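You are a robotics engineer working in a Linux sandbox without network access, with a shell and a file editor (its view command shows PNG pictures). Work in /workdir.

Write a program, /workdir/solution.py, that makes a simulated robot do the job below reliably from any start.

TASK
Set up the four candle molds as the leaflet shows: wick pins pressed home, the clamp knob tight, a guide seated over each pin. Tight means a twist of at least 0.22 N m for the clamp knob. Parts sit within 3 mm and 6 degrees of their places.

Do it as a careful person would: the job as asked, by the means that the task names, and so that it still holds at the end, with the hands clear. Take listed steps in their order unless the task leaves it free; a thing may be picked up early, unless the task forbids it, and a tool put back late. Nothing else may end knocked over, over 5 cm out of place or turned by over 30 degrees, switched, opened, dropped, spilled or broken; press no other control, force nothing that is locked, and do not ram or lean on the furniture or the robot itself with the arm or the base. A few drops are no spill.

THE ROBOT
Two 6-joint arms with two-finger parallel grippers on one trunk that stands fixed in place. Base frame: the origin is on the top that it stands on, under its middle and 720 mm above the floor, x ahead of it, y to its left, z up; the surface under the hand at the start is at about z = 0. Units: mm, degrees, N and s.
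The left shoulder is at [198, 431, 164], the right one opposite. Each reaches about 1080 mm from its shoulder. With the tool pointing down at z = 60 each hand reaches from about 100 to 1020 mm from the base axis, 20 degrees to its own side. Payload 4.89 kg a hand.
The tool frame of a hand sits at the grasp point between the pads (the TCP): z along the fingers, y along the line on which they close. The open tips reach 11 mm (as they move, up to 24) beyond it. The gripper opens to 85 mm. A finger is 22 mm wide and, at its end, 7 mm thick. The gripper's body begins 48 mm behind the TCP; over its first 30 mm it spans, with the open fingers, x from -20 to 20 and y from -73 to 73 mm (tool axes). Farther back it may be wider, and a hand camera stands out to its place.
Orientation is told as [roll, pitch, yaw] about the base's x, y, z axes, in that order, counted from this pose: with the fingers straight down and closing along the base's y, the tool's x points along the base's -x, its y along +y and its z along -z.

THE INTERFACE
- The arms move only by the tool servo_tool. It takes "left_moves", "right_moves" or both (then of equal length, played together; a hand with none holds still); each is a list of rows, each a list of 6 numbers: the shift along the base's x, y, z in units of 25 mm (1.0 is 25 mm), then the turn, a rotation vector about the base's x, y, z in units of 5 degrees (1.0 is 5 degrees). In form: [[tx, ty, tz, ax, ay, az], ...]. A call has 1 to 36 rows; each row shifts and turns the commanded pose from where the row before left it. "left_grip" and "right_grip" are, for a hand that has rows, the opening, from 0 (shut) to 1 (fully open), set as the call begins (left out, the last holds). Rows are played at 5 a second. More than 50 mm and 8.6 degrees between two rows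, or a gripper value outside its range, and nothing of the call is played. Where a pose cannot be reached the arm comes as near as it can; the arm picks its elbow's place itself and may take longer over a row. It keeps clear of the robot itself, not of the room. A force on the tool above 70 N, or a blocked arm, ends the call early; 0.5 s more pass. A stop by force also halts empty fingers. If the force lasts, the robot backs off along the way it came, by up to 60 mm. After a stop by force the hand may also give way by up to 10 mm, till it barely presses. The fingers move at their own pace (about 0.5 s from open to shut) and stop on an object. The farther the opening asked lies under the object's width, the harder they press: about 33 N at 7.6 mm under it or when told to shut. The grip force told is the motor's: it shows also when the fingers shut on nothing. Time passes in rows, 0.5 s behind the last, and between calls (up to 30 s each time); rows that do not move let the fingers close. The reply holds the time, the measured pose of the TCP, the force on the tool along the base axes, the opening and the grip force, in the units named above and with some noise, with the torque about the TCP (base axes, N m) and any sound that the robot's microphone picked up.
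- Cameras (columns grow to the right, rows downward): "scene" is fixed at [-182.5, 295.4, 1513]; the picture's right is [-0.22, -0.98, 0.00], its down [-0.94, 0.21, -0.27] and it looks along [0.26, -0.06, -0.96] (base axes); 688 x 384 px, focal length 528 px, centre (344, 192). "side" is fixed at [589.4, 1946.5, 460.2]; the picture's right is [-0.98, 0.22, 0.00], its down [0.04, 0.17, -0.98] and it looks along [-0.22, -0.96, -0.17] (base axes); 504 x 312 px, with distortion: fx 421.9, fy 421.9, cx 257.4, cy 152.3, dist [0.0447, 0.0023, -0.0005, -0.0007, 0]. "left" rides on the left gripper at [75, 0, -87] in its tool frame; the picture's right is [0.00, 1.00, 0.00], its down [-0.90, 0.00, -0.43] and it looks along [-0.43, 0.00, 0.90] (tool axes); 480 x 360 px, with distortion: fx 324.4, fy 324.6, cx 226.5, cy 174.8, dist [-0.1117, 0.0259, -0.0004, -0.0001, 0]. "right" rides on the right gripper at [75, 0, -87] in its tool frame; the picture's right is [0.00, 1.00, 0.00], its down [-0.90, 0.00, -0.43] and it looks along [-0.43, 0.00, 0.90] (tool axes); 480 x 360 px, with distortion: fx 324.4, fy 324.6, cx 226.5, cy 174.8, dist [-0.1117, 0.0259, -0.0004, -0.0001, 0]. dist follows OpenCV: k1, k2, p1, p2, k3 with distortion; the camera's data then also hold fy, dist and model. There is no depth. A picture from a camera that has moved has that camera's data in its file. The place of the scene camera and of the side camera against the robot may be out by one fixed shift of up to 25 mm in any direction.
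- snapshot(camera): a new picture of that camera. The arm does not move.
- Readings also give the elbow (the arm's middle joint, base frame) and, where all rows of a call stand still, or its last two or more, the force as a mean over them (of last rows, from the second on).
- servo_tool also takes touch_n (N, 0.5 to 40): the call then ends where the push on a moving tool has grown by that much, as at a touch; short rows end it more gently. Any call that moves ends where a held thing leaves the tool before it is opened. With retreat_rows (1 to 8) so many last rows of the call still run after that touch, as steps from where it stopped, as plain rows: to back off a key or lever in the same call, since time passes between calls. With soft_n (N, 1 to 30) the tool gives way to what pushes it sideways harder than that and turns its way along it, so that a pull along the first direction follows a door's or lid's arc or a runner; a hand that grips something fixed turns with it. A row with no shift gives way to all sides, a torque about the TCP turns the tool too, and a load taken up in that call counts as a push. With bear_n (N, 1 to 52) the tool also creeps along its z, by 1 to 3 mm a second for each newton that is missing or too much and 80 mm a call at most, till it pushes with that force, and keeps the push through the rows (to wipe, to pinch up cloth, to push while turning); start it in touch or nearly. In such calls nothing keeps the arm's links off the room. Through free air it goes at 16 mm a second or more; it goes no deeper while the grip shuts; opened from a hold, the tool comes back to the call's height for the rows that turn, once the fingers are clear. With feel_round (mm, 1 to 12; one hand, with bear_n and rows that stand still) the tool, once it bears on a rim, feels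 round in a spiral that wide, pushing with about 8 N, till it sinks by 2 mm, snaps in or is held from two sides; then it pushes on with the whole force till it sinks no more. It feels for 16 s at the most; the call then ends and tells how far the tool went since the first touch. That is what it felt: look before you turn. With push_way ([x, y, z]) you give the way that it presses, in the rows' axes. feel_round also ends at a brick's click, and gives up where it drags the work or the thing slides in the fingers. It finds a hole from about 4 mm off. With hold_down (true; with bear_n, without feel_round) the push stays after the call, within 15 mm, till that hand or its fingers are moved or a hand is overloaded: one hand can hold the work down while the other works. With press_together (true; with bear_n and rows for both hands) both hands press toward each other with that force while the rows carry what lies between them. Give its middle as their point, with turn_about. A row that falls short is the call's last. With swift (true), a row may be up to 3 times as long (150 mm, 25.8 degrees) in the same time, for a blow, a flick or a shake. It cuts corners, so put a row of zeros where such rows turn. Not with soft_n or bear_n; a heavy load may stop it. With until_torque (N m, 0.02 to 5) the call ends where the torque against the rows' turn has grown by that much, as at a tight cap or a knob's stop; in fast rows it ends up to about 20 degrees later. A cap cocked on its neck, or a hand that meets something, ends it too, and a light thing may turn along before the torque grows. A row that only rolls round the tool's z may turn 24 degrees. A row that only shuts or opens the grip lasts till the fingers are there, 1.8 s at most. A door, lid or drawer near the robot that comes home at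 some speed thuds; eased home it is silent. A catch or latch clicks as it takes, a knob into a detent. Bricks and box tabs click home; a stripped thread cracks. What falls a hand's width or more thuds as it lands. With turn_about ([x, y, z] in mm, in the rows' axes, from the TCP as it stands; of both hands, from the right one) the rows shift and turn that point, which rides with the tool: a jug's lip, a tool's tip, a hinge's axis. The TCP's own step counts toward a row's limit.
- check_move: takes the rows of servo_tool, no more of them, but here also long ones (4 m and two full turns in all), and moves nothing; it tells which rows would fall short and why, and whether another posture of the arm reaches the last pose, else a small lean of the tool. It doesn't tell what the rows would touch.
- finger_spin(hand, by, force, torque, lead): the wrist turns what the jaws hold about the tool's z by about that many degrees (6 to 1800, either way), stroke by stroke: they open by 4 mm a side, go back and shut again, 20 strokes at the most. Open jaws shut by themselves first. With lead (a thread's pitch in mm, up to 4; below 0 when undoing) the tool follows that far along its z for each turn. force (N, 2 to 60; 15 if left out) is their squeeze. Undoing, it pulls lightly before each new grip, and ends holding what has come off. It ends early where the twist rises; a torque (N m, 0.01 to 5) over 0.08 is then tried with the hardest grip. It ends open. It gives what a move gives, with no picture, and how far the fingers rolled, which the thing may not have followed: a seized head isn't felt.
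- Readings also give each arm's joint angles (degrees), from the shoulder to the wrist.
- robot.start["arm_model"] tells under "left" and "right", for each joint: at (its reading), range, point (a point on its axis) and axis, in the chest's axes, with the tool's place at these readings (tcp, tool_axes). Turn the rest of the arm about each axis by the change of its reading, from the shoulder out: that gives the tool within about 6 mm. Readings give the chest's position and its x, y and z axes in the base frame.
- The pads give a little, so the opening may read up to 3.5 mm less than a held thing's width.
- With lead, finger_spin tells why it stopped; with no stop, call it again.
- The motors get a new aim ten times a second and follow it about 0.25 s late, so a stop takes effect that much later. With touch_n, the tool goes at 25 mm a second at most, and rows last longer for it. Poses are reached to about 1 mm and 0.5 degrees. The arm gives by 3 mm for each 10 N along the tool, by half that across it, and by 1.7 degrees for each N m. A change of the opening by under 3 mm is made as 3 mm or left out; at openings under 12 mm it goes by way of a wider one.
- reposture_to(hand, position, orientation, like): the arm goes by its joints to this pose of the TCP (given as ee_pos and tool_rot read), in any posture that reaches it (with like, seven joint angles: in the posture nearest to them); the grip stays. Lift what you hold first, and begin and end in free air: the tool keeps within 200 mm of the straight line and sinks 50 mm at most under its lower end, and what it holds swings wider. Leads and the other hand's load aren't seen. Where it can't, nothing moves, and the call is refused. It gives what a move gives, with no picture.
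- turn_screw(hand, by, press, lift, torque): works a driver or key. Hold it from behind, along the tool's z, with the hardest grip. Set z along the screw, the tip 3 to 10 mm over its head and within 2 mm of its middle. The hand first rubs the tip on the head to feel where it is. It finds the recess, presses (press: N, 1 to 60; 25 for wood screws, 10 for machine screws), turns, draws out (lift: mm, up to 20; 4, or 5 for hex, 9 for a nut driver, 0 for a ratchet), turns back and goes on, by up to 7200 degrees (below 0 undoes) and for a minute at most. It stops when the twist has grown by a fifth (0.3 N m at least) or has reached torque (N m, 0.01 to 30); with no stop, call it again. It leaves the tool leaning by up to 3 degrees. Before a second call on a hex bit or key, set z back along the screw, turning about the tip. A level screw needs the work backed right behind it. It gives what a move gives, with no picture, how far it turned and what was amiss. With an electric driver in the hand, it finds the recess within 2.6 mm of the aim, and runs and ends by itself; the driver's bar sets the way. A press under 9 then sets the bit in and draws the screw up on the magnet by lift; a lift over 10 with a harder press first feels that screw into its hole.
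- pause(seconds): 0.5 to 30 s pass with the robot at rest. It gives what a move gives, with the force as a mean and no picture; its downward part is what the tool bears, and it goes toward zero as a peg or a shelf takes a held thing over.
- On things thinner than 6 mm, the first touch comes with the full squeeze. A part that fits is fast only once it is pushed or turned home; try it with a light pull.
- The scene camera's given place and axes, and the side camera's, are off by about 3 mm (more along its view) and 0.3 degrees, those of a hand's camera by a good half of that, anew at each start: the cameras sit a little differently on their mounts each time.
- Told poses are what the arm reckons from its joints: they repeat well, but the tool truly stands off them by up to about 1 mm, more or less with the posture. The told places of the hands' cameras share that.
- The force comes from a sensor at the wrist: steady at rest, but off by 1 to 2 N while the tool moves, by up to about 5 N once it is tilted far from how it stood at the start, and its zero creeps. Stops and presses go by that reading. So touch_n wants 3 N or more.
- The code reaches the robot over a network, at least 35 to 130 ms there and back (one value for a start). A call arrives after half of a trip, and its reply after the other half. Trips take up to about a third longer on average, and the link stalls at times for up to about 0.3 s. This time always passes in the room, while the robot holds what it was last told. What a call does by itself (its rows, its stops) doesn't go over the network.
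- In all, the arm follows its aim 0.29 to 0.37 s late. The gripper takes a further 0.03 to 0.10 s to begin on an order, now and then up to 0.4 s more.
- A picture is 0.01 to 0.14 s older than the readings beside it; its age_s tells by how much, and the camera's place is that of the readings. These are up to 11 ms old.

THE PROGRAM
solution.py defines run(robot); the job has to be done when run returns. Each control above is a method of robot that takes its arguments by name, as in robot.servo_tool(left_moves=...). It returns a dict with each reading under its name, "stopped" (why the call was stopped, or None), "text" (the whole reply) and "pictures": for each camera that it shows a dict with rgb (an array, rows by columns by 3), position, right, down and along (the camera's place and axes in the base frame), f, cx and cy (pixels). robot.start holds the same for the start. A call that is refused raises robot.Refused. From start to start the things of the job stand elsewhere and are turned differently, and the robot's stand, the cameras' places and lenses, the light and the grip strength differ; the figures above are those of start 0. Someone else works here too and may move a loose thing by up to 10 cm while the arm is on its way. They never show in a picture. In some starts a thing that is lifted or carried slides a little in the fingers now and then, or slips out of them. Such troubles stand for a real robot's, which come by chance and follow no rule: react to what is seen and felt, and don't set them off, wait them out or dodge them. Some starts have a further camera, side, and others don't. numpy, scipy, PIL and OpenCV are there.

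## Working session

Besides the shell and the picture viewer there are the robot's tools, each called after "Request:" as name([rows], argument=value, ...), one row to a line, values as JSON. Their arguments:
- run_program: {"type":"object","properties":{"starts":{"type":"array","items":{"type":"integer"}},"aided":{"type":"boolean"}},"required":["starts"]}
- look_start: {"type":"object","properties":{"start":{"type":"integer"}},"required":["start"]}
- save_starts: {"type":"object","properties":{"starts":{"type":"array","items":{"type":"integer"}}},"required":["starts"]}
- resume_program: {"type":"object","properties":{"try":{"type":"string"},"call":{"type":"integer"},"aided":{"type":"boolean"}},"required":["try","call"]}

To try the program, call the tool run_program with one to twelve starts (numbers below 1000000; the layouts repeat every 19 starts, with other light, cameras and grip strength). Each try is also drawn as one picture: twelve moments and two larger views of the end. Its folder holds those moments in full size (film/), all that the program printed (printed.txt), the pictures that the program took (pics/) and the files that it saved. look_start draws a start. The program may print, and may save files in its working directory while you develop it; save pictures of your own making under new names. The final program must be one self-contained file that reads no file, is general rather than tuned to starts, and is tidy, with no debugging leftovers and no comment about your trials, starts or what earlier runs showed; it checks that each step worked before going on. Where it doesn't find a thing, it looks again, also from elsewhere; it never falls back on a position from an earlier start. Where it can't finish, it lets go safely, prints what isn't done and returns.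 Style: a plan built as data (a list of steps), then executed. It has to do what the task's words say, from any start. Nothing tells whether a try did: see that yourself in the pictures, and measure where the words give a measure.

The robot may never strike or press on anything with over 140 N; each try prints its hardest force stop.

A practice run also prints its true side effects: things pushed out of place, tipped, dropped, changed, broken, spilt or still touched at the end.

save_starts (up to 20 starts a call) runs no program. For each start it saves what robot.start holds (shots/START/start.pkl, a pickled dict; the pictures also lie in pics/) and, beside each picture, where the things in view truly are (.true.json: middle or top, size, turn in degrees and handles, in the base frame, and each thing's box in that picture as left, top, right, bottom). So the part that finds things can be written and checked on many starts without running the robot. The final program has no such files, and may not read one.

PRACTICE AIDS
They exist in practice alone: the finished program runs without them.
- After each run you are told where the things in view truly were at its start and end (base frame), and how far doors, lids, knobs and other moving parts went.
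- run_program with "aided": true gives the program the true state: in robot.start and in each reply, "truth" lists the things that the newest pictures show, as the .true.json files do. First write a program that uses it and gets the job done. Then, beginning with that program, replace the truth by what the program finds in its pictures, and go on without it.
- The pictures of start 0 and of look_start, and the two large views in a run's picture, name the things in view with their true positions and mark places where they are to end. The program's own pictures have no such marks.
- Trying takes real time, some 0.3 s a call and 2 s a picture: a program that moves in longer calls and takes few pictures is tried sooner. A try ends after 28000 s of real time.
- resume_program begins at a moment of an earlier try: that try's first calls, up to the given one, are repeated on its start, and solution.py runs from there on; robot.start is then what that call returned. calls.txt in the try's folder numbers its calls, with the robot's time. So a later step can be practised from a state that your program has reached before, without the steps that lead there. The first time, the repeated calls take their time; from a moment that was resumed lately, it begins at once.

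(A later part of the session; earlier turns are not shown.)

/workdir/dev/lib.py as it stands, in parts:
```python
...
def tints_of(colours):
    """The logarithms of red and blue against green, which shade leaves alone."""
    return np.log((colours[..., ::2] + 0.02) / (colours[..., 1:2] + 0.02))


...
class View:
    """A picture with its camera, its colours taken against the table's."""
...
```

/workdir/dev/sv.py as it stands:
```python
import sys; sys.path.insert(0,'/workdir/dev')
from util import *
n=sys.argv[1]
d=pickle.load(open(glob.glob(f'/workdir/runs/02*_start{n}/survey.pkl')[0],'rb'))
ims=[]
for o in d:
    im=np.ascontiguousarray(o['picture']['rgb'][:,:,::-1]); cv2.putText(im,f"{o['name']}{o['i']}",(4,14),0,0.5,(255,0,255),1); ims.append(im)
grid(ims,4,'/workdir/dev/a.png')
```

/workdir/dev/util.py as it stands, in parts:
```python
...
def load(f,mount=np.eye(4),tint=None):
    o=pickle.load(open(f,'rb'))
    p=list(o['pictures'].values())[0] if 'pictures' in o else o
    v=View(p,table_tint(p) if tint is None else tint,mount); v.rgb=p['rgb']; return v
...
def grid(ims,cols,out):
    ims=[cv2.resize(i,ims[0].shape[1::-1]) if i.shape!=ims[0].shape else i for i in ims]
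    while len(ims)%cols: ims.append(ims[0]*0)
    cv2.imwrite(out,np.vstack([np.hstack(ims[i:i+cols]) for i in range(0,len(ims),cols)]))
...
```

View /workdir/dev/a.png

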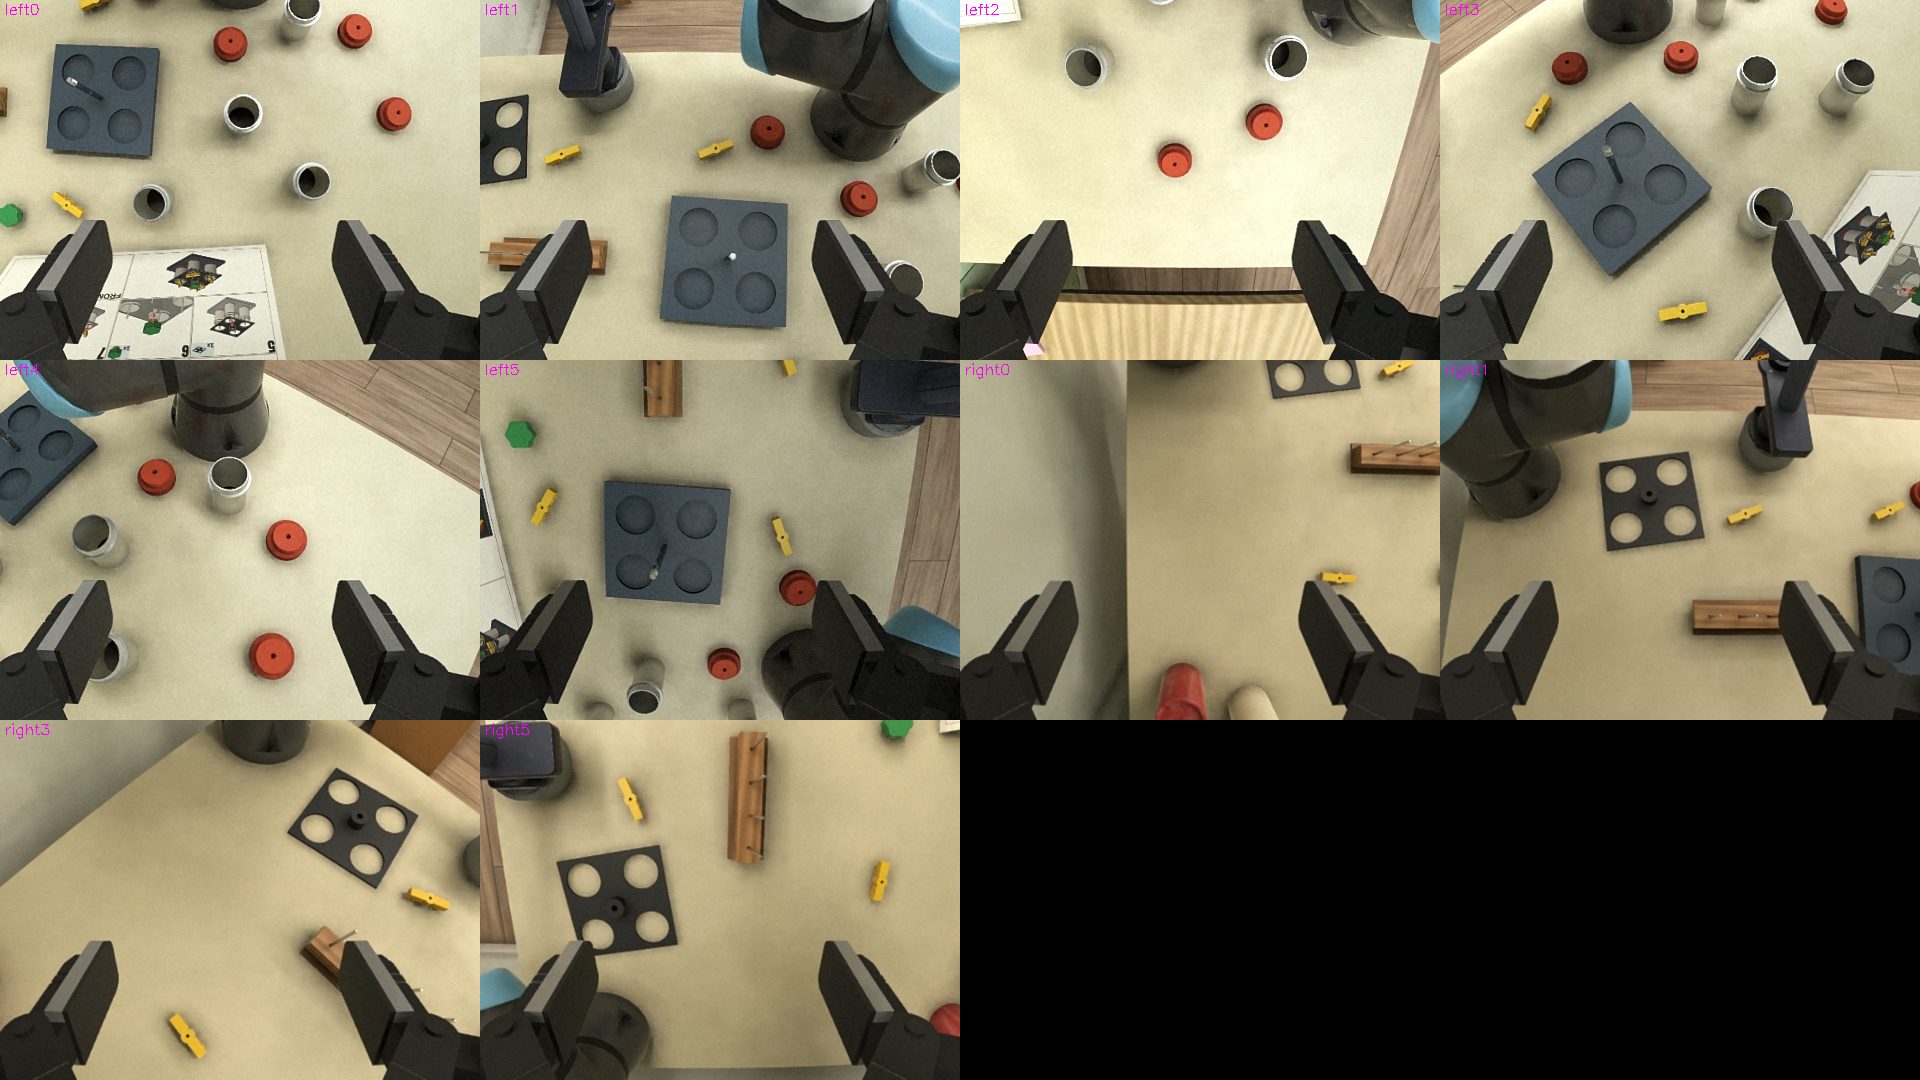

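View /workdir/start0/pics/000_scene.png

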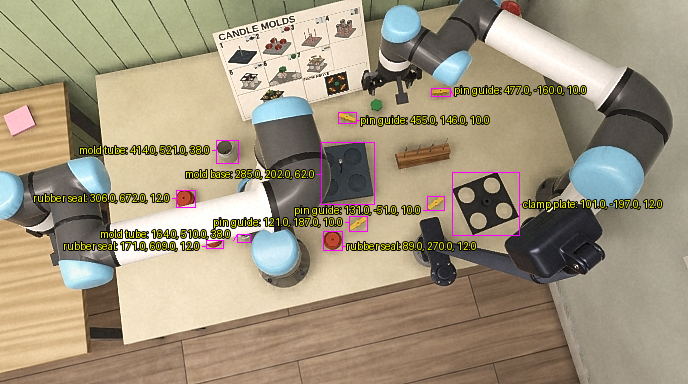

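Request:
run_program(starts=[14], aided=true)

```text
start 14: the program ran to its end; ended at 66 s after 25 calls; force stops 0; side effects: none; picture: runs/021_start14/film.png
truly, at the start (base frame, mm): mold base middle [275.0, 0.0, 62.0], turned -90.0 degrees; rubber seal middle [445.0, 99.0, 12.0], turned 20.0 degrees; mold tube middle [365.0, -231.0, 38.0], turned -96.0 degrees; pin guide middle [582.0, -341.0, 10.0], turned -151.0 degrees; rubber seal middle [127.0, -6.0, 12.0], turned 112.0 degrees; mold tube middle [299.0, 341.0, 26.0], turned -104.0 degrees; pin guide middle [437.0, -334.0, 10.0], turned -41.0 degrees; rubber seal middle [243.0, 196.0, 12.0], turned 100.0 degrees; mold tube middle [395.0, 207.0, 38.0], turned 95.0 degrees; pin guide middle [132.0, -141.0, 10.0], turned -107.0 degrees; rubber seal middle [429.0, 468.0, 12.0], turned -53.0 degrees; mold tube middle [291.0, 392.0, 38.0], turned 152.0 degrees; pin guide middle [472.0, -79.0, 10.0], turned -134.0 degrees; clamp plate middle [276.0, -484.0, 12.0], turned 48.0 degrees; wick pin middle [229.0, -145.0, 63.0], turned -93.0 degrees; wick pin middle [225.0, -225.0, 63.0], turned -93.0 degrees
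truly, at the end (base frame, mm): mold base middle [275.0, 0.0, 62.0], turned -90.0 degrees; rubber seal middle [445.0, 99.0, 12.0], turned 20.0 degrees; mold tube middle [365.0, -231.0, 38.0], turned -96.0 degrees; pin guide middle [582.0, -341.0, 10.0], turned -151.0 degrees; rubber seal middle [127.0, -6.0, 12.0], turned 112.0 degrees; mold tube middle [299.0, 341.0, 26.0], turned -104.0 degrees; pin guide middle [437.0, -334.0, 10.0], turned -41.0 degrees; rubber seal middle [243.0, 196.0, 12.0], turned 100.0 degrees; mold tube middle [395.0, 207.0, 38.0], turned 95.0 degrees; pin guide middle [132.0, -141.0, 10.0], turned -107.0 degrees; rubber seal middle [429.0, 468.0, 12.0], turned -53.0 degrees; mold tube middle [291.0, 392.0, 38.0], turned 152.0 degrees; pin guide middle [472.0, -79.0, 10.0], turned -134.0 degrees; clamp plate middle [276.0, -484.0, 12.0], turned 48.0 degrees; wick pin middle [229.0, -145.0, 63.0], turned -93.0 degrees; wick pin middle [227.0, -185.0, 63.0], turned -93.0 degrees
wall -590
right 2 the right arm finds no clear way
right 4 the right arm finds no clear way
65.6
```

```bash
cd /workdir; python3 dev/sv.py 14
```

```text
(no output)
```

View /workdir/dev/a.png

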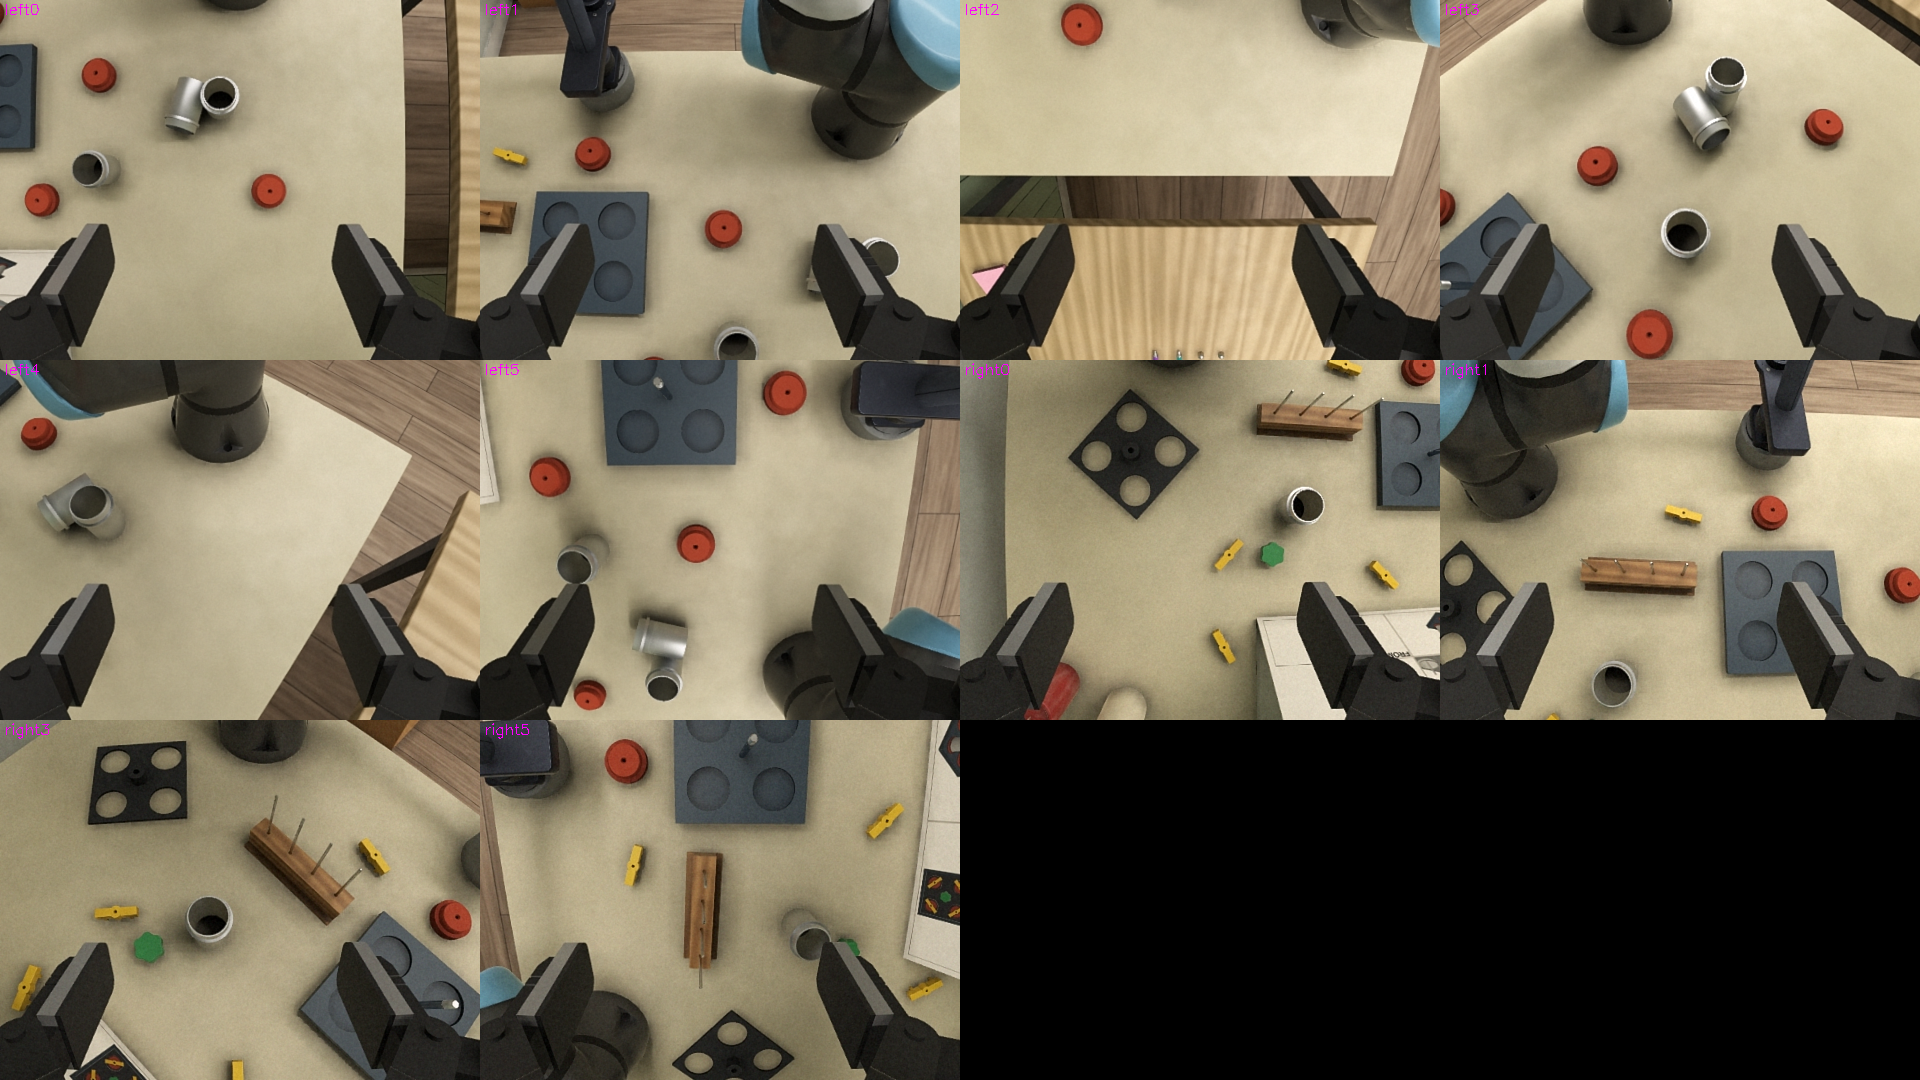

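```bash
cd /workdir; cat > dev/sv2.py <<'E'
import sys; sys.path.insert(0,'/workdir/dev')
from util import *
ims=[]
for n,i in [(14,0),(14,4),(0,5),(3,0),(5,3),(7,1)]:
    o=pickle.load(open(glob.glob(f'/workdir/runs/02*_start{n}/survey.pkl')[0],'rb'))[i]
    v=View(o['picture'],o['tint']); t=tints_of(cv2.blur(v.colours,(3,3)))
    g=lambda a,lo,hi: cv2.cvtColor(np.clip((a-lo)/(hi-lo)*255,0,255).astype(np.uint8),cv2.COLOR_GRAY2BGR)
    ims+=[np.ascontiguousarray(o['picture']['rgb'][:,:,::-1]),g(t[...,1]-t[...,0],-0.1,0.4)]
grid(ims,4,'/workdir/dev/a.png')
E
python3 dev/sv2.py
```

```text
(no output)
```

View /workdir/dev/a.png

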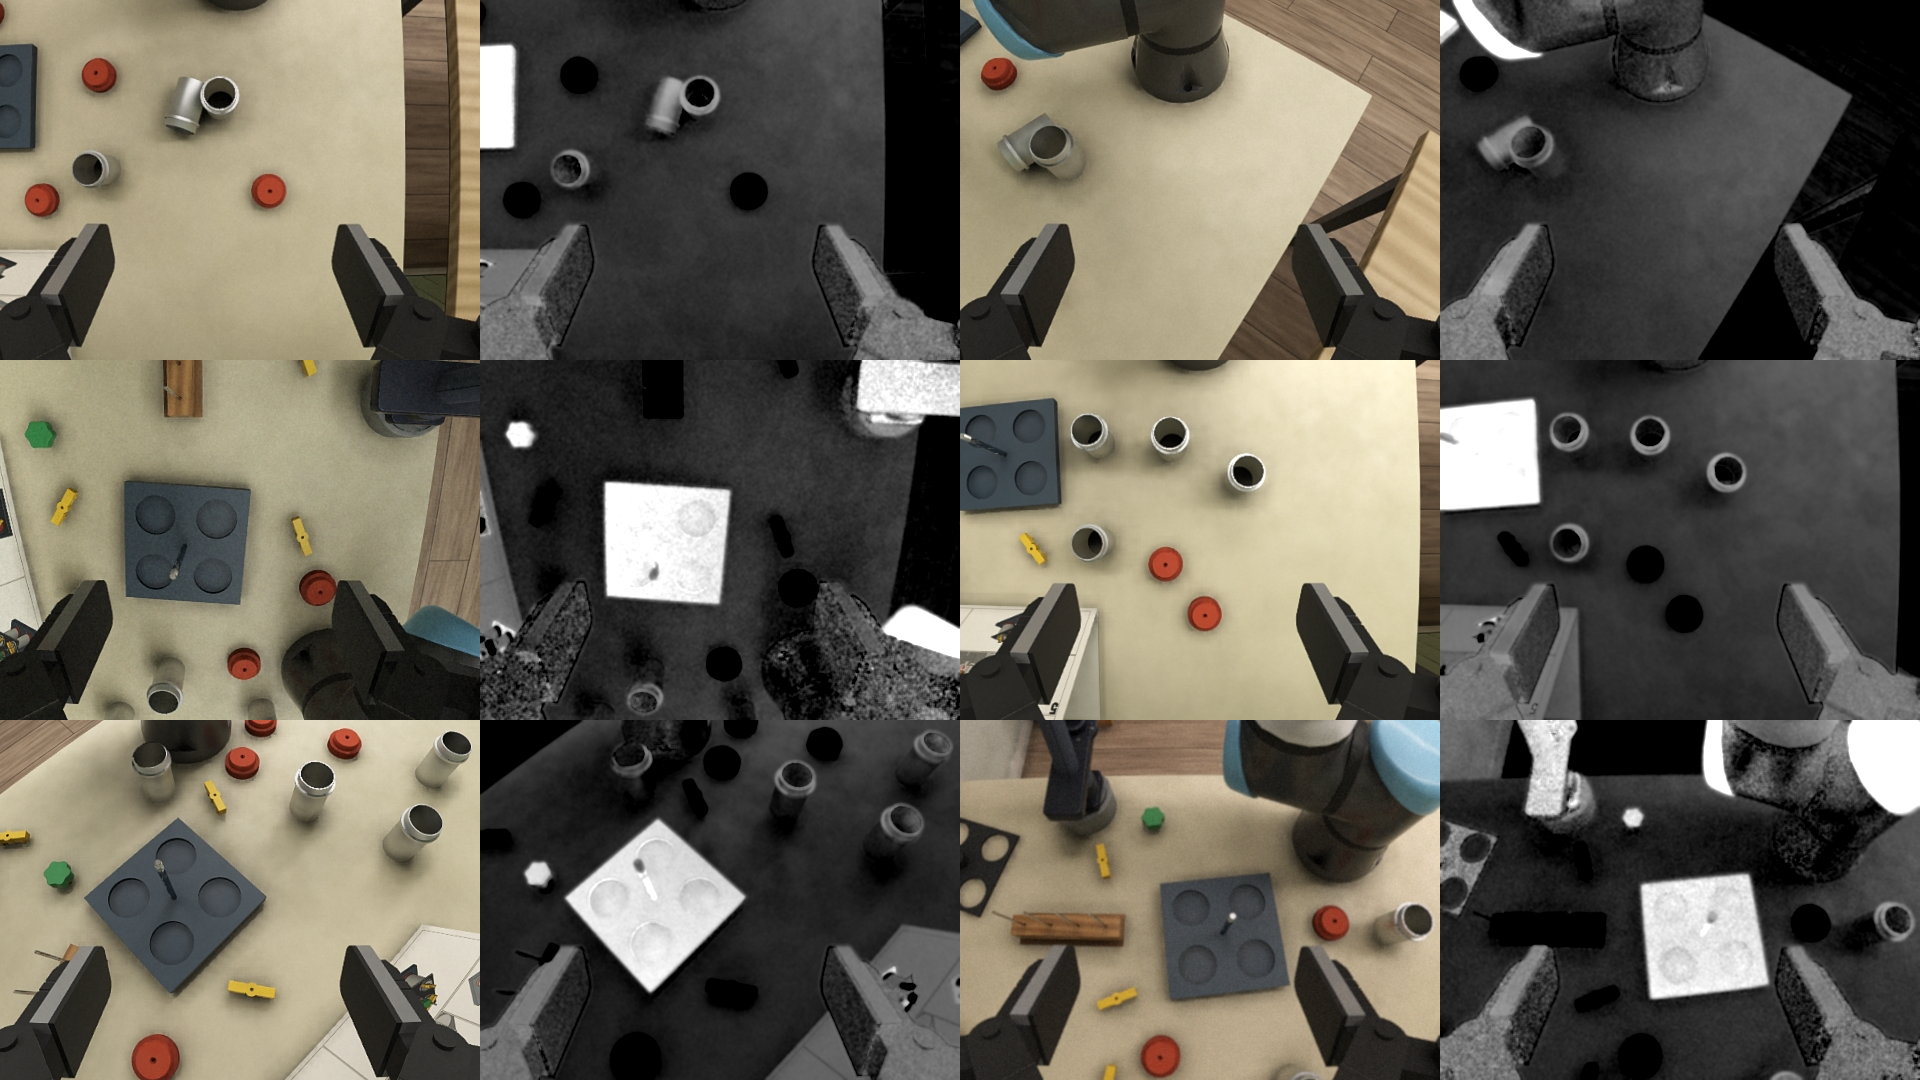

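```bash
cd /workdir; cat dev/e1.py dev/e2.py dev/e3.py dev/e4.py dev/e5.py dev/e6.py dev/e7.py | cut -c1-260
```

```text
def run(robot):
    x=setup8(robot); L,R=x.L,x.R
    B=x.things[0]
    x.go(R,tool_at(450,-480,380,0))
    S=[t for t in x.things if t.kind is seal][1]
    x.go(L,tool_at(180,41,80,-135),opening=80)
    v=x.look(L,'s_hover'); f=fit_shape(SEAL,S.pose,[v],(10,10,0,0,0,0)); print('seal',desc(f.pose),f.match,f.seen); S.pose=f.pose
    g=tool_at(*place_of(S.pose)[:2],7.5+tip_depth(54),-135)
    x.go(L,g,[S]); v=x.look(L,'s_at'); f=fit_shape(SEAL,S.pose,[v],(10,10,0,0,0,0)); print('seal',desc(f.pose),f.match,f.seen)
    L.rest(4,44); x.say(L,'closed'); x.text(L); print(L.reply['left_finger_force'])
    v=x.look(L,'s_closed'); f=fit_shape(SEAL,S.pose,[v],(10,10,0,0,0,0)); print('seal',desc(f.pose),f.match,f.seen)
    L.held=S; S.state='held'; L.grip=inverse(L.pose)@f.pose; print('grip',desc(L.grip))
    x.move(L,shift(z=40)@L.aim); L.rest(2); x.say(L,'lifted')
    v=x.look(L,'s_lift'); f=fit_shape(SEAL,L.pose@L.grip,[v],(3,3,3,3,3,0)); print('seal in hand',desc(inverse(L.pose)@f.pose),f.match,f.seen)
    tgt=B.pose@shift(42,-42,12)
    out=np.degrees(np.arctan2(tgt[1,3]-B.pose[1,3],tgt[0,3]-B.pose[0,3]))
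    goal=tool_at(tgt[0,3],tgt[1,3],12-L.grip[2,3]*-1,out+180)
    goal=shift(*(place_of(tgt)-place_of(goal@L.grip)))@goal
    x.go(L,shift(z=15)@goal,[B]); v=x.look(L,'s_over')
    x.move(L,shift(z=-8)@goal,1.5,touch_n=5); L.rest(3); x.say(L,'rest'); print('seal at',desc(L.pose@L.grip))
    for n in (10,25,40):
        L.play([L.aim]*8,bear_n=n); x.say(L,'bear %d'%n); x.text(L); L.aim=L.pose; print('seal at',desc(L.pose@L.grip))
    v=x.look(L,'s_pressed')
    L.rest(2); x.say(L,'rest')
    L.rest(4,68); x.say(L,'open'); L.held=None; S.state='fitted'; S.pose=tgt
    x.move(L,shift(z=60)@L.aim); L.rest(2);x.say(L,'rest',L.aim); v=x.look(L,'s_done'); f=fit_shape(SEAL,S.pose,[v],(3,3,3,0,0,0)); print('seal',desc(f.pose),f.match,f.seen)
def run(robot):
    robot=Resumed(robot,8)
    x=setup8(robot); L,R=x.L,x.R
    B=x.things[0]; K=x.things[2]
    S=[t for t in x.things if t.kind is seal][1]; S.pose=pocket(B,3); S.state='fitted'
    x.go(L,tool_at(450,520,380,0))
    P=[t for t in x.things if t.kind is pin][0]
    x.go(R,tool_at(*place_of(K.pose)[:2],190,17.3+90),opening=30); v=x.look(R,'p_rack0')
    x.go(R,tool_at(*place_of(K.pose)[:2],190,17.3)); v2=x.look(R,'p_rack1')
    f=fit_shape(RACK,K.pose,[v,v2],(10,10,0,0,0,5)); print('rack',desc(f.pose),f.match); K.pose=f.pose
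    for t,s in zip([t for t in x.things if t.kind is pin],RACK_SLOTS):
        t.pose=K.pose@shift(s,0,5)
        f=fit_shape(PIN,t.pose,[v,v2],(1,1,0,2,2,0),pivot=t.pose@shift(z=15)); print('pin',desc(inverse(t.pose)@f.pose),f.match,f.seen)
    yaw=yaw_of(K.pose)+180
    g=tool_at(*place_of(P.pose)[:2],76,yaw)
    x.go(R,shift(z=80)@g,[P]); x.look(R,'p_hover')
    x.move(R,g); R.rest(2); x.look(R,'p_at')
    R.rest(4,0); x.say(R,'closed'); x.text(R); print(R.reply['right_finger_force']); x.look(R,'p_closed')
    R.held=P; P.state='held'; R.grip=inverse(R.pose)@P.pose; print(desc(R.grip))
    x.move(R,shift(z=40)@R.aim,4); x.move(R,shift(z=100)@R.aim); R.rest(2); x.look(R,'p_lift')
    top=pocket(B,3,35)
    goal=bring(R,top,inward(B,top))
    x.go(R,shift(z=8)@goal,[B,S]); R.rest(2); v=x.look(R,'p_over'); f=fit_shape(SEAL,S.pose,[v],(3,3,0,0,0,0)); print('seal',desc(f.pose),f.match,f.seen)
    for i in range(16):
        R.play([shift(z=-2)@R.aim]*3); print('   tip',np.round(place_of(R.pose@R.grip),1),R.force)
        if R.force[2]>12: break
    x.look(R,'p_in')
    for i in range(14):
        R.play([shift(z=-2)@R.aim]*3); x.text(R); print('   tip',np.round(place_of(R.pose@R.grip),1),R.force)
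        if R.force[2]>55: break
    x.look(R,'p_pressed')
def run(robot):
    robot=Resumed(robot,8)
    x=setup8(robot); L,R=x.L,x.R
    B=x.things[0]; K=x.things[2]
    S=of(x,seal); P=of(x,pin); U=of(x,tube)
    S[1].pose=pocket(B,3); S[0].pose=pocket(B,0); P[0].pose=pocket(B,3,17)
    for s,i in((S[2],1),(S[3],2)):
        tg=pocket(B,i); a,goal=fetch(x,s,tg,inward(B,tg)+180,f'seal{i}')
        x.go(a,shift(z=15)@goal); press(x,a,shift(z=-5)@goal,8); release(x,a,66,tg)
    for p,i in((P[1],0),(P[2],1),(P[3],2)):
        tg=pocket(B,i,17); a,goal=fetch(x,p,tg,inward(B,tg)+180,f'pin{i}')
        x.go(a,shift(z=26)@goal); press(x,a,shift(z=-16)@goal,30); release(x,a,24,tg,80)
    for u,i in zip(U,range(4)):
        tg=pocket(B,i,26); a,goal=fetch(x,u,tg,inward(B,tg)+180,f'tube{i}')
        x.go(a,shift(z=125)@goal); x.look(a,f'tube{i}_over')
        x.move(a,shift(z=12)@goal,5)
        if i==0: probe(x,a,2,16,45); unload(x,a)
        else: press(x,a,shift(z=-12)@goal,25)
        release(x,a,68,tg,70); x.look(a,f'tube{i}_done')
def run(robot):
    robot=Resumed(robot,8)
    x=setup8(robot); L,R=x.L,x.R
    B=assembled(x,0)
    t=of(x,plate)[0]
    tg=B.pose@shift(z=91); a,goal=fetch(x,t,tg,None,'plate')
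    x.go(a,shift(z=62)@goal); v=x.look(a,'plate_over')
    x.move(a,shift(z=38)@goal,5); a.settle(shift(z=38)@goal); x.look(a,'plate_over2')
    x.move(a,shift(z=34)@goal,5)
    probe(x,a,3,16,10); x.look(a,'plate_in'); unload(x,a)
    release(x,a,50,tg,70); x.look(a,'plate_done')
    t=of(x,knob)[0]
    tg=B.pose@shift(z=114); a,goal=fetch(x,t,tg,None,'knob')
    x.go(a,shift(z=36)@goal); x.look(a,'knob_over'); x.move(a,shift(z=14)@goal,5); a.settle(shift(z=14)@goal)
    probe(x,a,1.5,12,6); x.look(a,'knob_on')
def run(robot):
    robot=Resumed(robot,8)
    x=setup8(robot); L,R=x.L,x.R
    B=assembled(x,2); a=R
    a.aim=shift(z=-2.4)@a.pose; a.play([shift(z=2)@a.aim]*2); x.say(a,'unloaded')
    for i in range(4):
        t=time.time(); a.note(robot.finger_spin(hand='right',by=1080,force=20,torque=0.3,lead=1.25)); x.say(a,'spun %.0f'%(time.time()-t)); x.text(a); print([k for k in a.reply if not k.startswith(('left','right'))])
        v=x.look(a,f'spin{i}')
        f=max((fit_shape(KNOB,B.pose@shift(z=117)@turn(z=w),[v],(.5,.5,5,0,0,10)) for w in(0,20,40)),key=lambda f:f.match); print(desc(f.pose),f.match)
        if 'twist' in a.reply['text'] or 'torque' in a.reply['text']: break
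def run(robot):
    robot=Resumed(robot,8)
    x=setup8(robot); L,R=x.L,x.R
    B=assembled(x,2); a=R
    g=tool_at(361.9,-0.1,146.3,28.4); x.move(a,g); a.rest(2); x.say(a,'open'); m0=a.moment
    a.rest(3,15); x.say(a,'closed')
    for i in range(40):
        a.play([a.aim@turn(z=6)]*3); x.text(a); print(round(yaw_of(a.pose@TOOL_DOWN),1),a.moment-m0,a.force,a.opening,a.reply['stopped'] or '')
        if abs(a.moment[2])>1.3: break
    a.rest(3,55); x.move(a,shift(z=60)@a.aim); v=x.look(a,'after')
    f=fit_shape(BASE+Shape(PLATE.moved(shift(z=90)).solids),B.pose,[v],(5,5,0,0,0,10)); print(desc(f.pose),f.match)
def run(robot):
    robot=Resumed(robot,8)
    x=setup8(robot); L,R=x.L,x.R
    B=assembled(x,2); a=R
    x.move(a,shift(z=60)@a.aim)
    for i,t in enumerate(of(x,guide)[:2]):
        tg=pocket(B,i,92.5)@turn(z=(135,45)[i%2]); a,goal=fetch(x,t,tg,inward(B,tg)+180,f'guide{i}')
        x.go(a,shift(z=62)@goal); x.look(a,f'g{i}_over')
        x.move(a,shift(z=40)@goal,5); a.settle(shift(z=40)@goal); x.look(a,f'g{i}_over2')
        if i==1: x.move(a,shift(2,0,0)@a.aim); 
        x.move(a,shift(z=-4)@a.aim)
        probe(x,a,3,17,8); x.look(a,f'g{i}_in')
        if i==1:
            unload(x,a); a.play([a.aim]*10,bear_n=8,feel_round=4); x.say(a,'felt'); x.text(a); print(place_of(a.pose@a.grip)); a.aim=a.pose
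            a.play([shift(z=2)@a.aim]*2); x.say(a,'up 2')
        else: unload(x,a)
        release(x,a,70,tg,70); x.look(a,f'g{i}_done')
```

```bash
cd /workdir; python3 - <<'E'
import sys; sys.path.insert(0,'/workdir/dev')
from util import *
d=pickle.load(open('runs/021_start14/survey.pkl','rb'))
for o in d[:1]+d[6:7]:
    for t in o['truth']: 
        if 'tube' in str(t) or 'leaf' in str(t) or 'rack' in str(t): print(t)
print(d[0]['picture'].keys())
st=pickle.load(open('shots/14/start.pkl','rb')); print(st.keys())
import collections
for f in sorted(glob.glob('runs/02*/survey.pkl')):
    names=collections.Counter()
    seen=set()
    for o in pickle.load(open(f,'rb')):
        for t in o['truth']:
            k=(t['name'],tuple(np.round(t.get('middle',t.get('top')))))
            if k not in seen: seen.add(k); names[t['name']]+=1
    print(f[9:17],dict(names))
E
```

```text
{'name': 'mold tube', 'centre': [365.0, -231.0, 38.0], 'size': [54.0, 54.0, 75.0], 'yaw': -96.0, 'tilt': 0, 'foot_top_z': [0.0, 75.0]}
{'name': 'mold tube', 'centre': [299.0, 341.0, 26.0], 'size': [54.0, 54.0, 75.0], 'yaw': -104.0, 'tilt': 87, 'foot_top_z': [-14.0, 66.0]}
{'name': 'mold tube', 'centre': [395.0, 207.0, 38.0], 'size': [54.0, 54.0, 75.0], 'yaw': 95.0, 'tilt': 0, 'foot_top_z': [0.0, 75.0]}
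{'name': 'mold tube', 'centre': [291.0, 392.0, 38.0], 'size': [54.0, 54.0, 75.0], 'yaw': 152.0, 'tilt': 0, 'foot_top_z': [0.0, 75.0]}
{'name': 'mold tube', 'centre': [365.0, -231.0, 38.0], 'size': [54.0, 54.0, 75.0], 'yaw': -96.0, 'tilt': 0, 'foot_top_z': [0.0, 75.0]}
{'name': 'mold tube', 'centre': [299.0, 341.0, 26.0], 'size': [54.0, 54.0, 75.0], 'yaw': -104.0, 'tilt': 87, 'foot_top_z': [-14.0, 66.0]}
{'name': 'mold tube', 'centre': [395.0, 207.0, 38.0], 'size': [54.0, 54.0, 75.0], 'yaw': 95.0, 'tilt': 0, 'foot_top_z': [0.0, 75.0]}
{'name': 'mold tube', 'centre': [291.0, 392.0, 38.0], 'size': [54.0, 54.0, 75.0], 'yaw': 152.0, 'tilt': 0, 'foot_top_z': [0.0, 75.0]}
dict_keys(['position', 'right', 'down', 'along', 'f', 'cx', 'cy', 'fy', 'dist', 'model', 'age_s', 'rgb'])
dict_keys(['stopped', 'text', 'clock', 'left_ee_pos', 'left_tool_rot', 'left_ft_force', 'left_moment', 'left_grip_width', 'left_finger_force', 'left_joint angles', 'left_elbow', 'right_ee_pos', 'right_tool_rot', 'right_ft_force', 'right_moment', 'right_grip_width', 'right_finger_force', 'right_joint angles', 'right_elbow', 'chest position', 'chest axes', 'pictures', 'arm_model'])AttributeError: 'NoneType' object has no attribute 'rint'

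The above exception was the direct cause of the following exception:

Traceback (most recent call last):
  File "<stdin>", line 15, in <module>
TypeError: loop of ufunc does not support argument 0 of type NoneType which has no callable rint method
```

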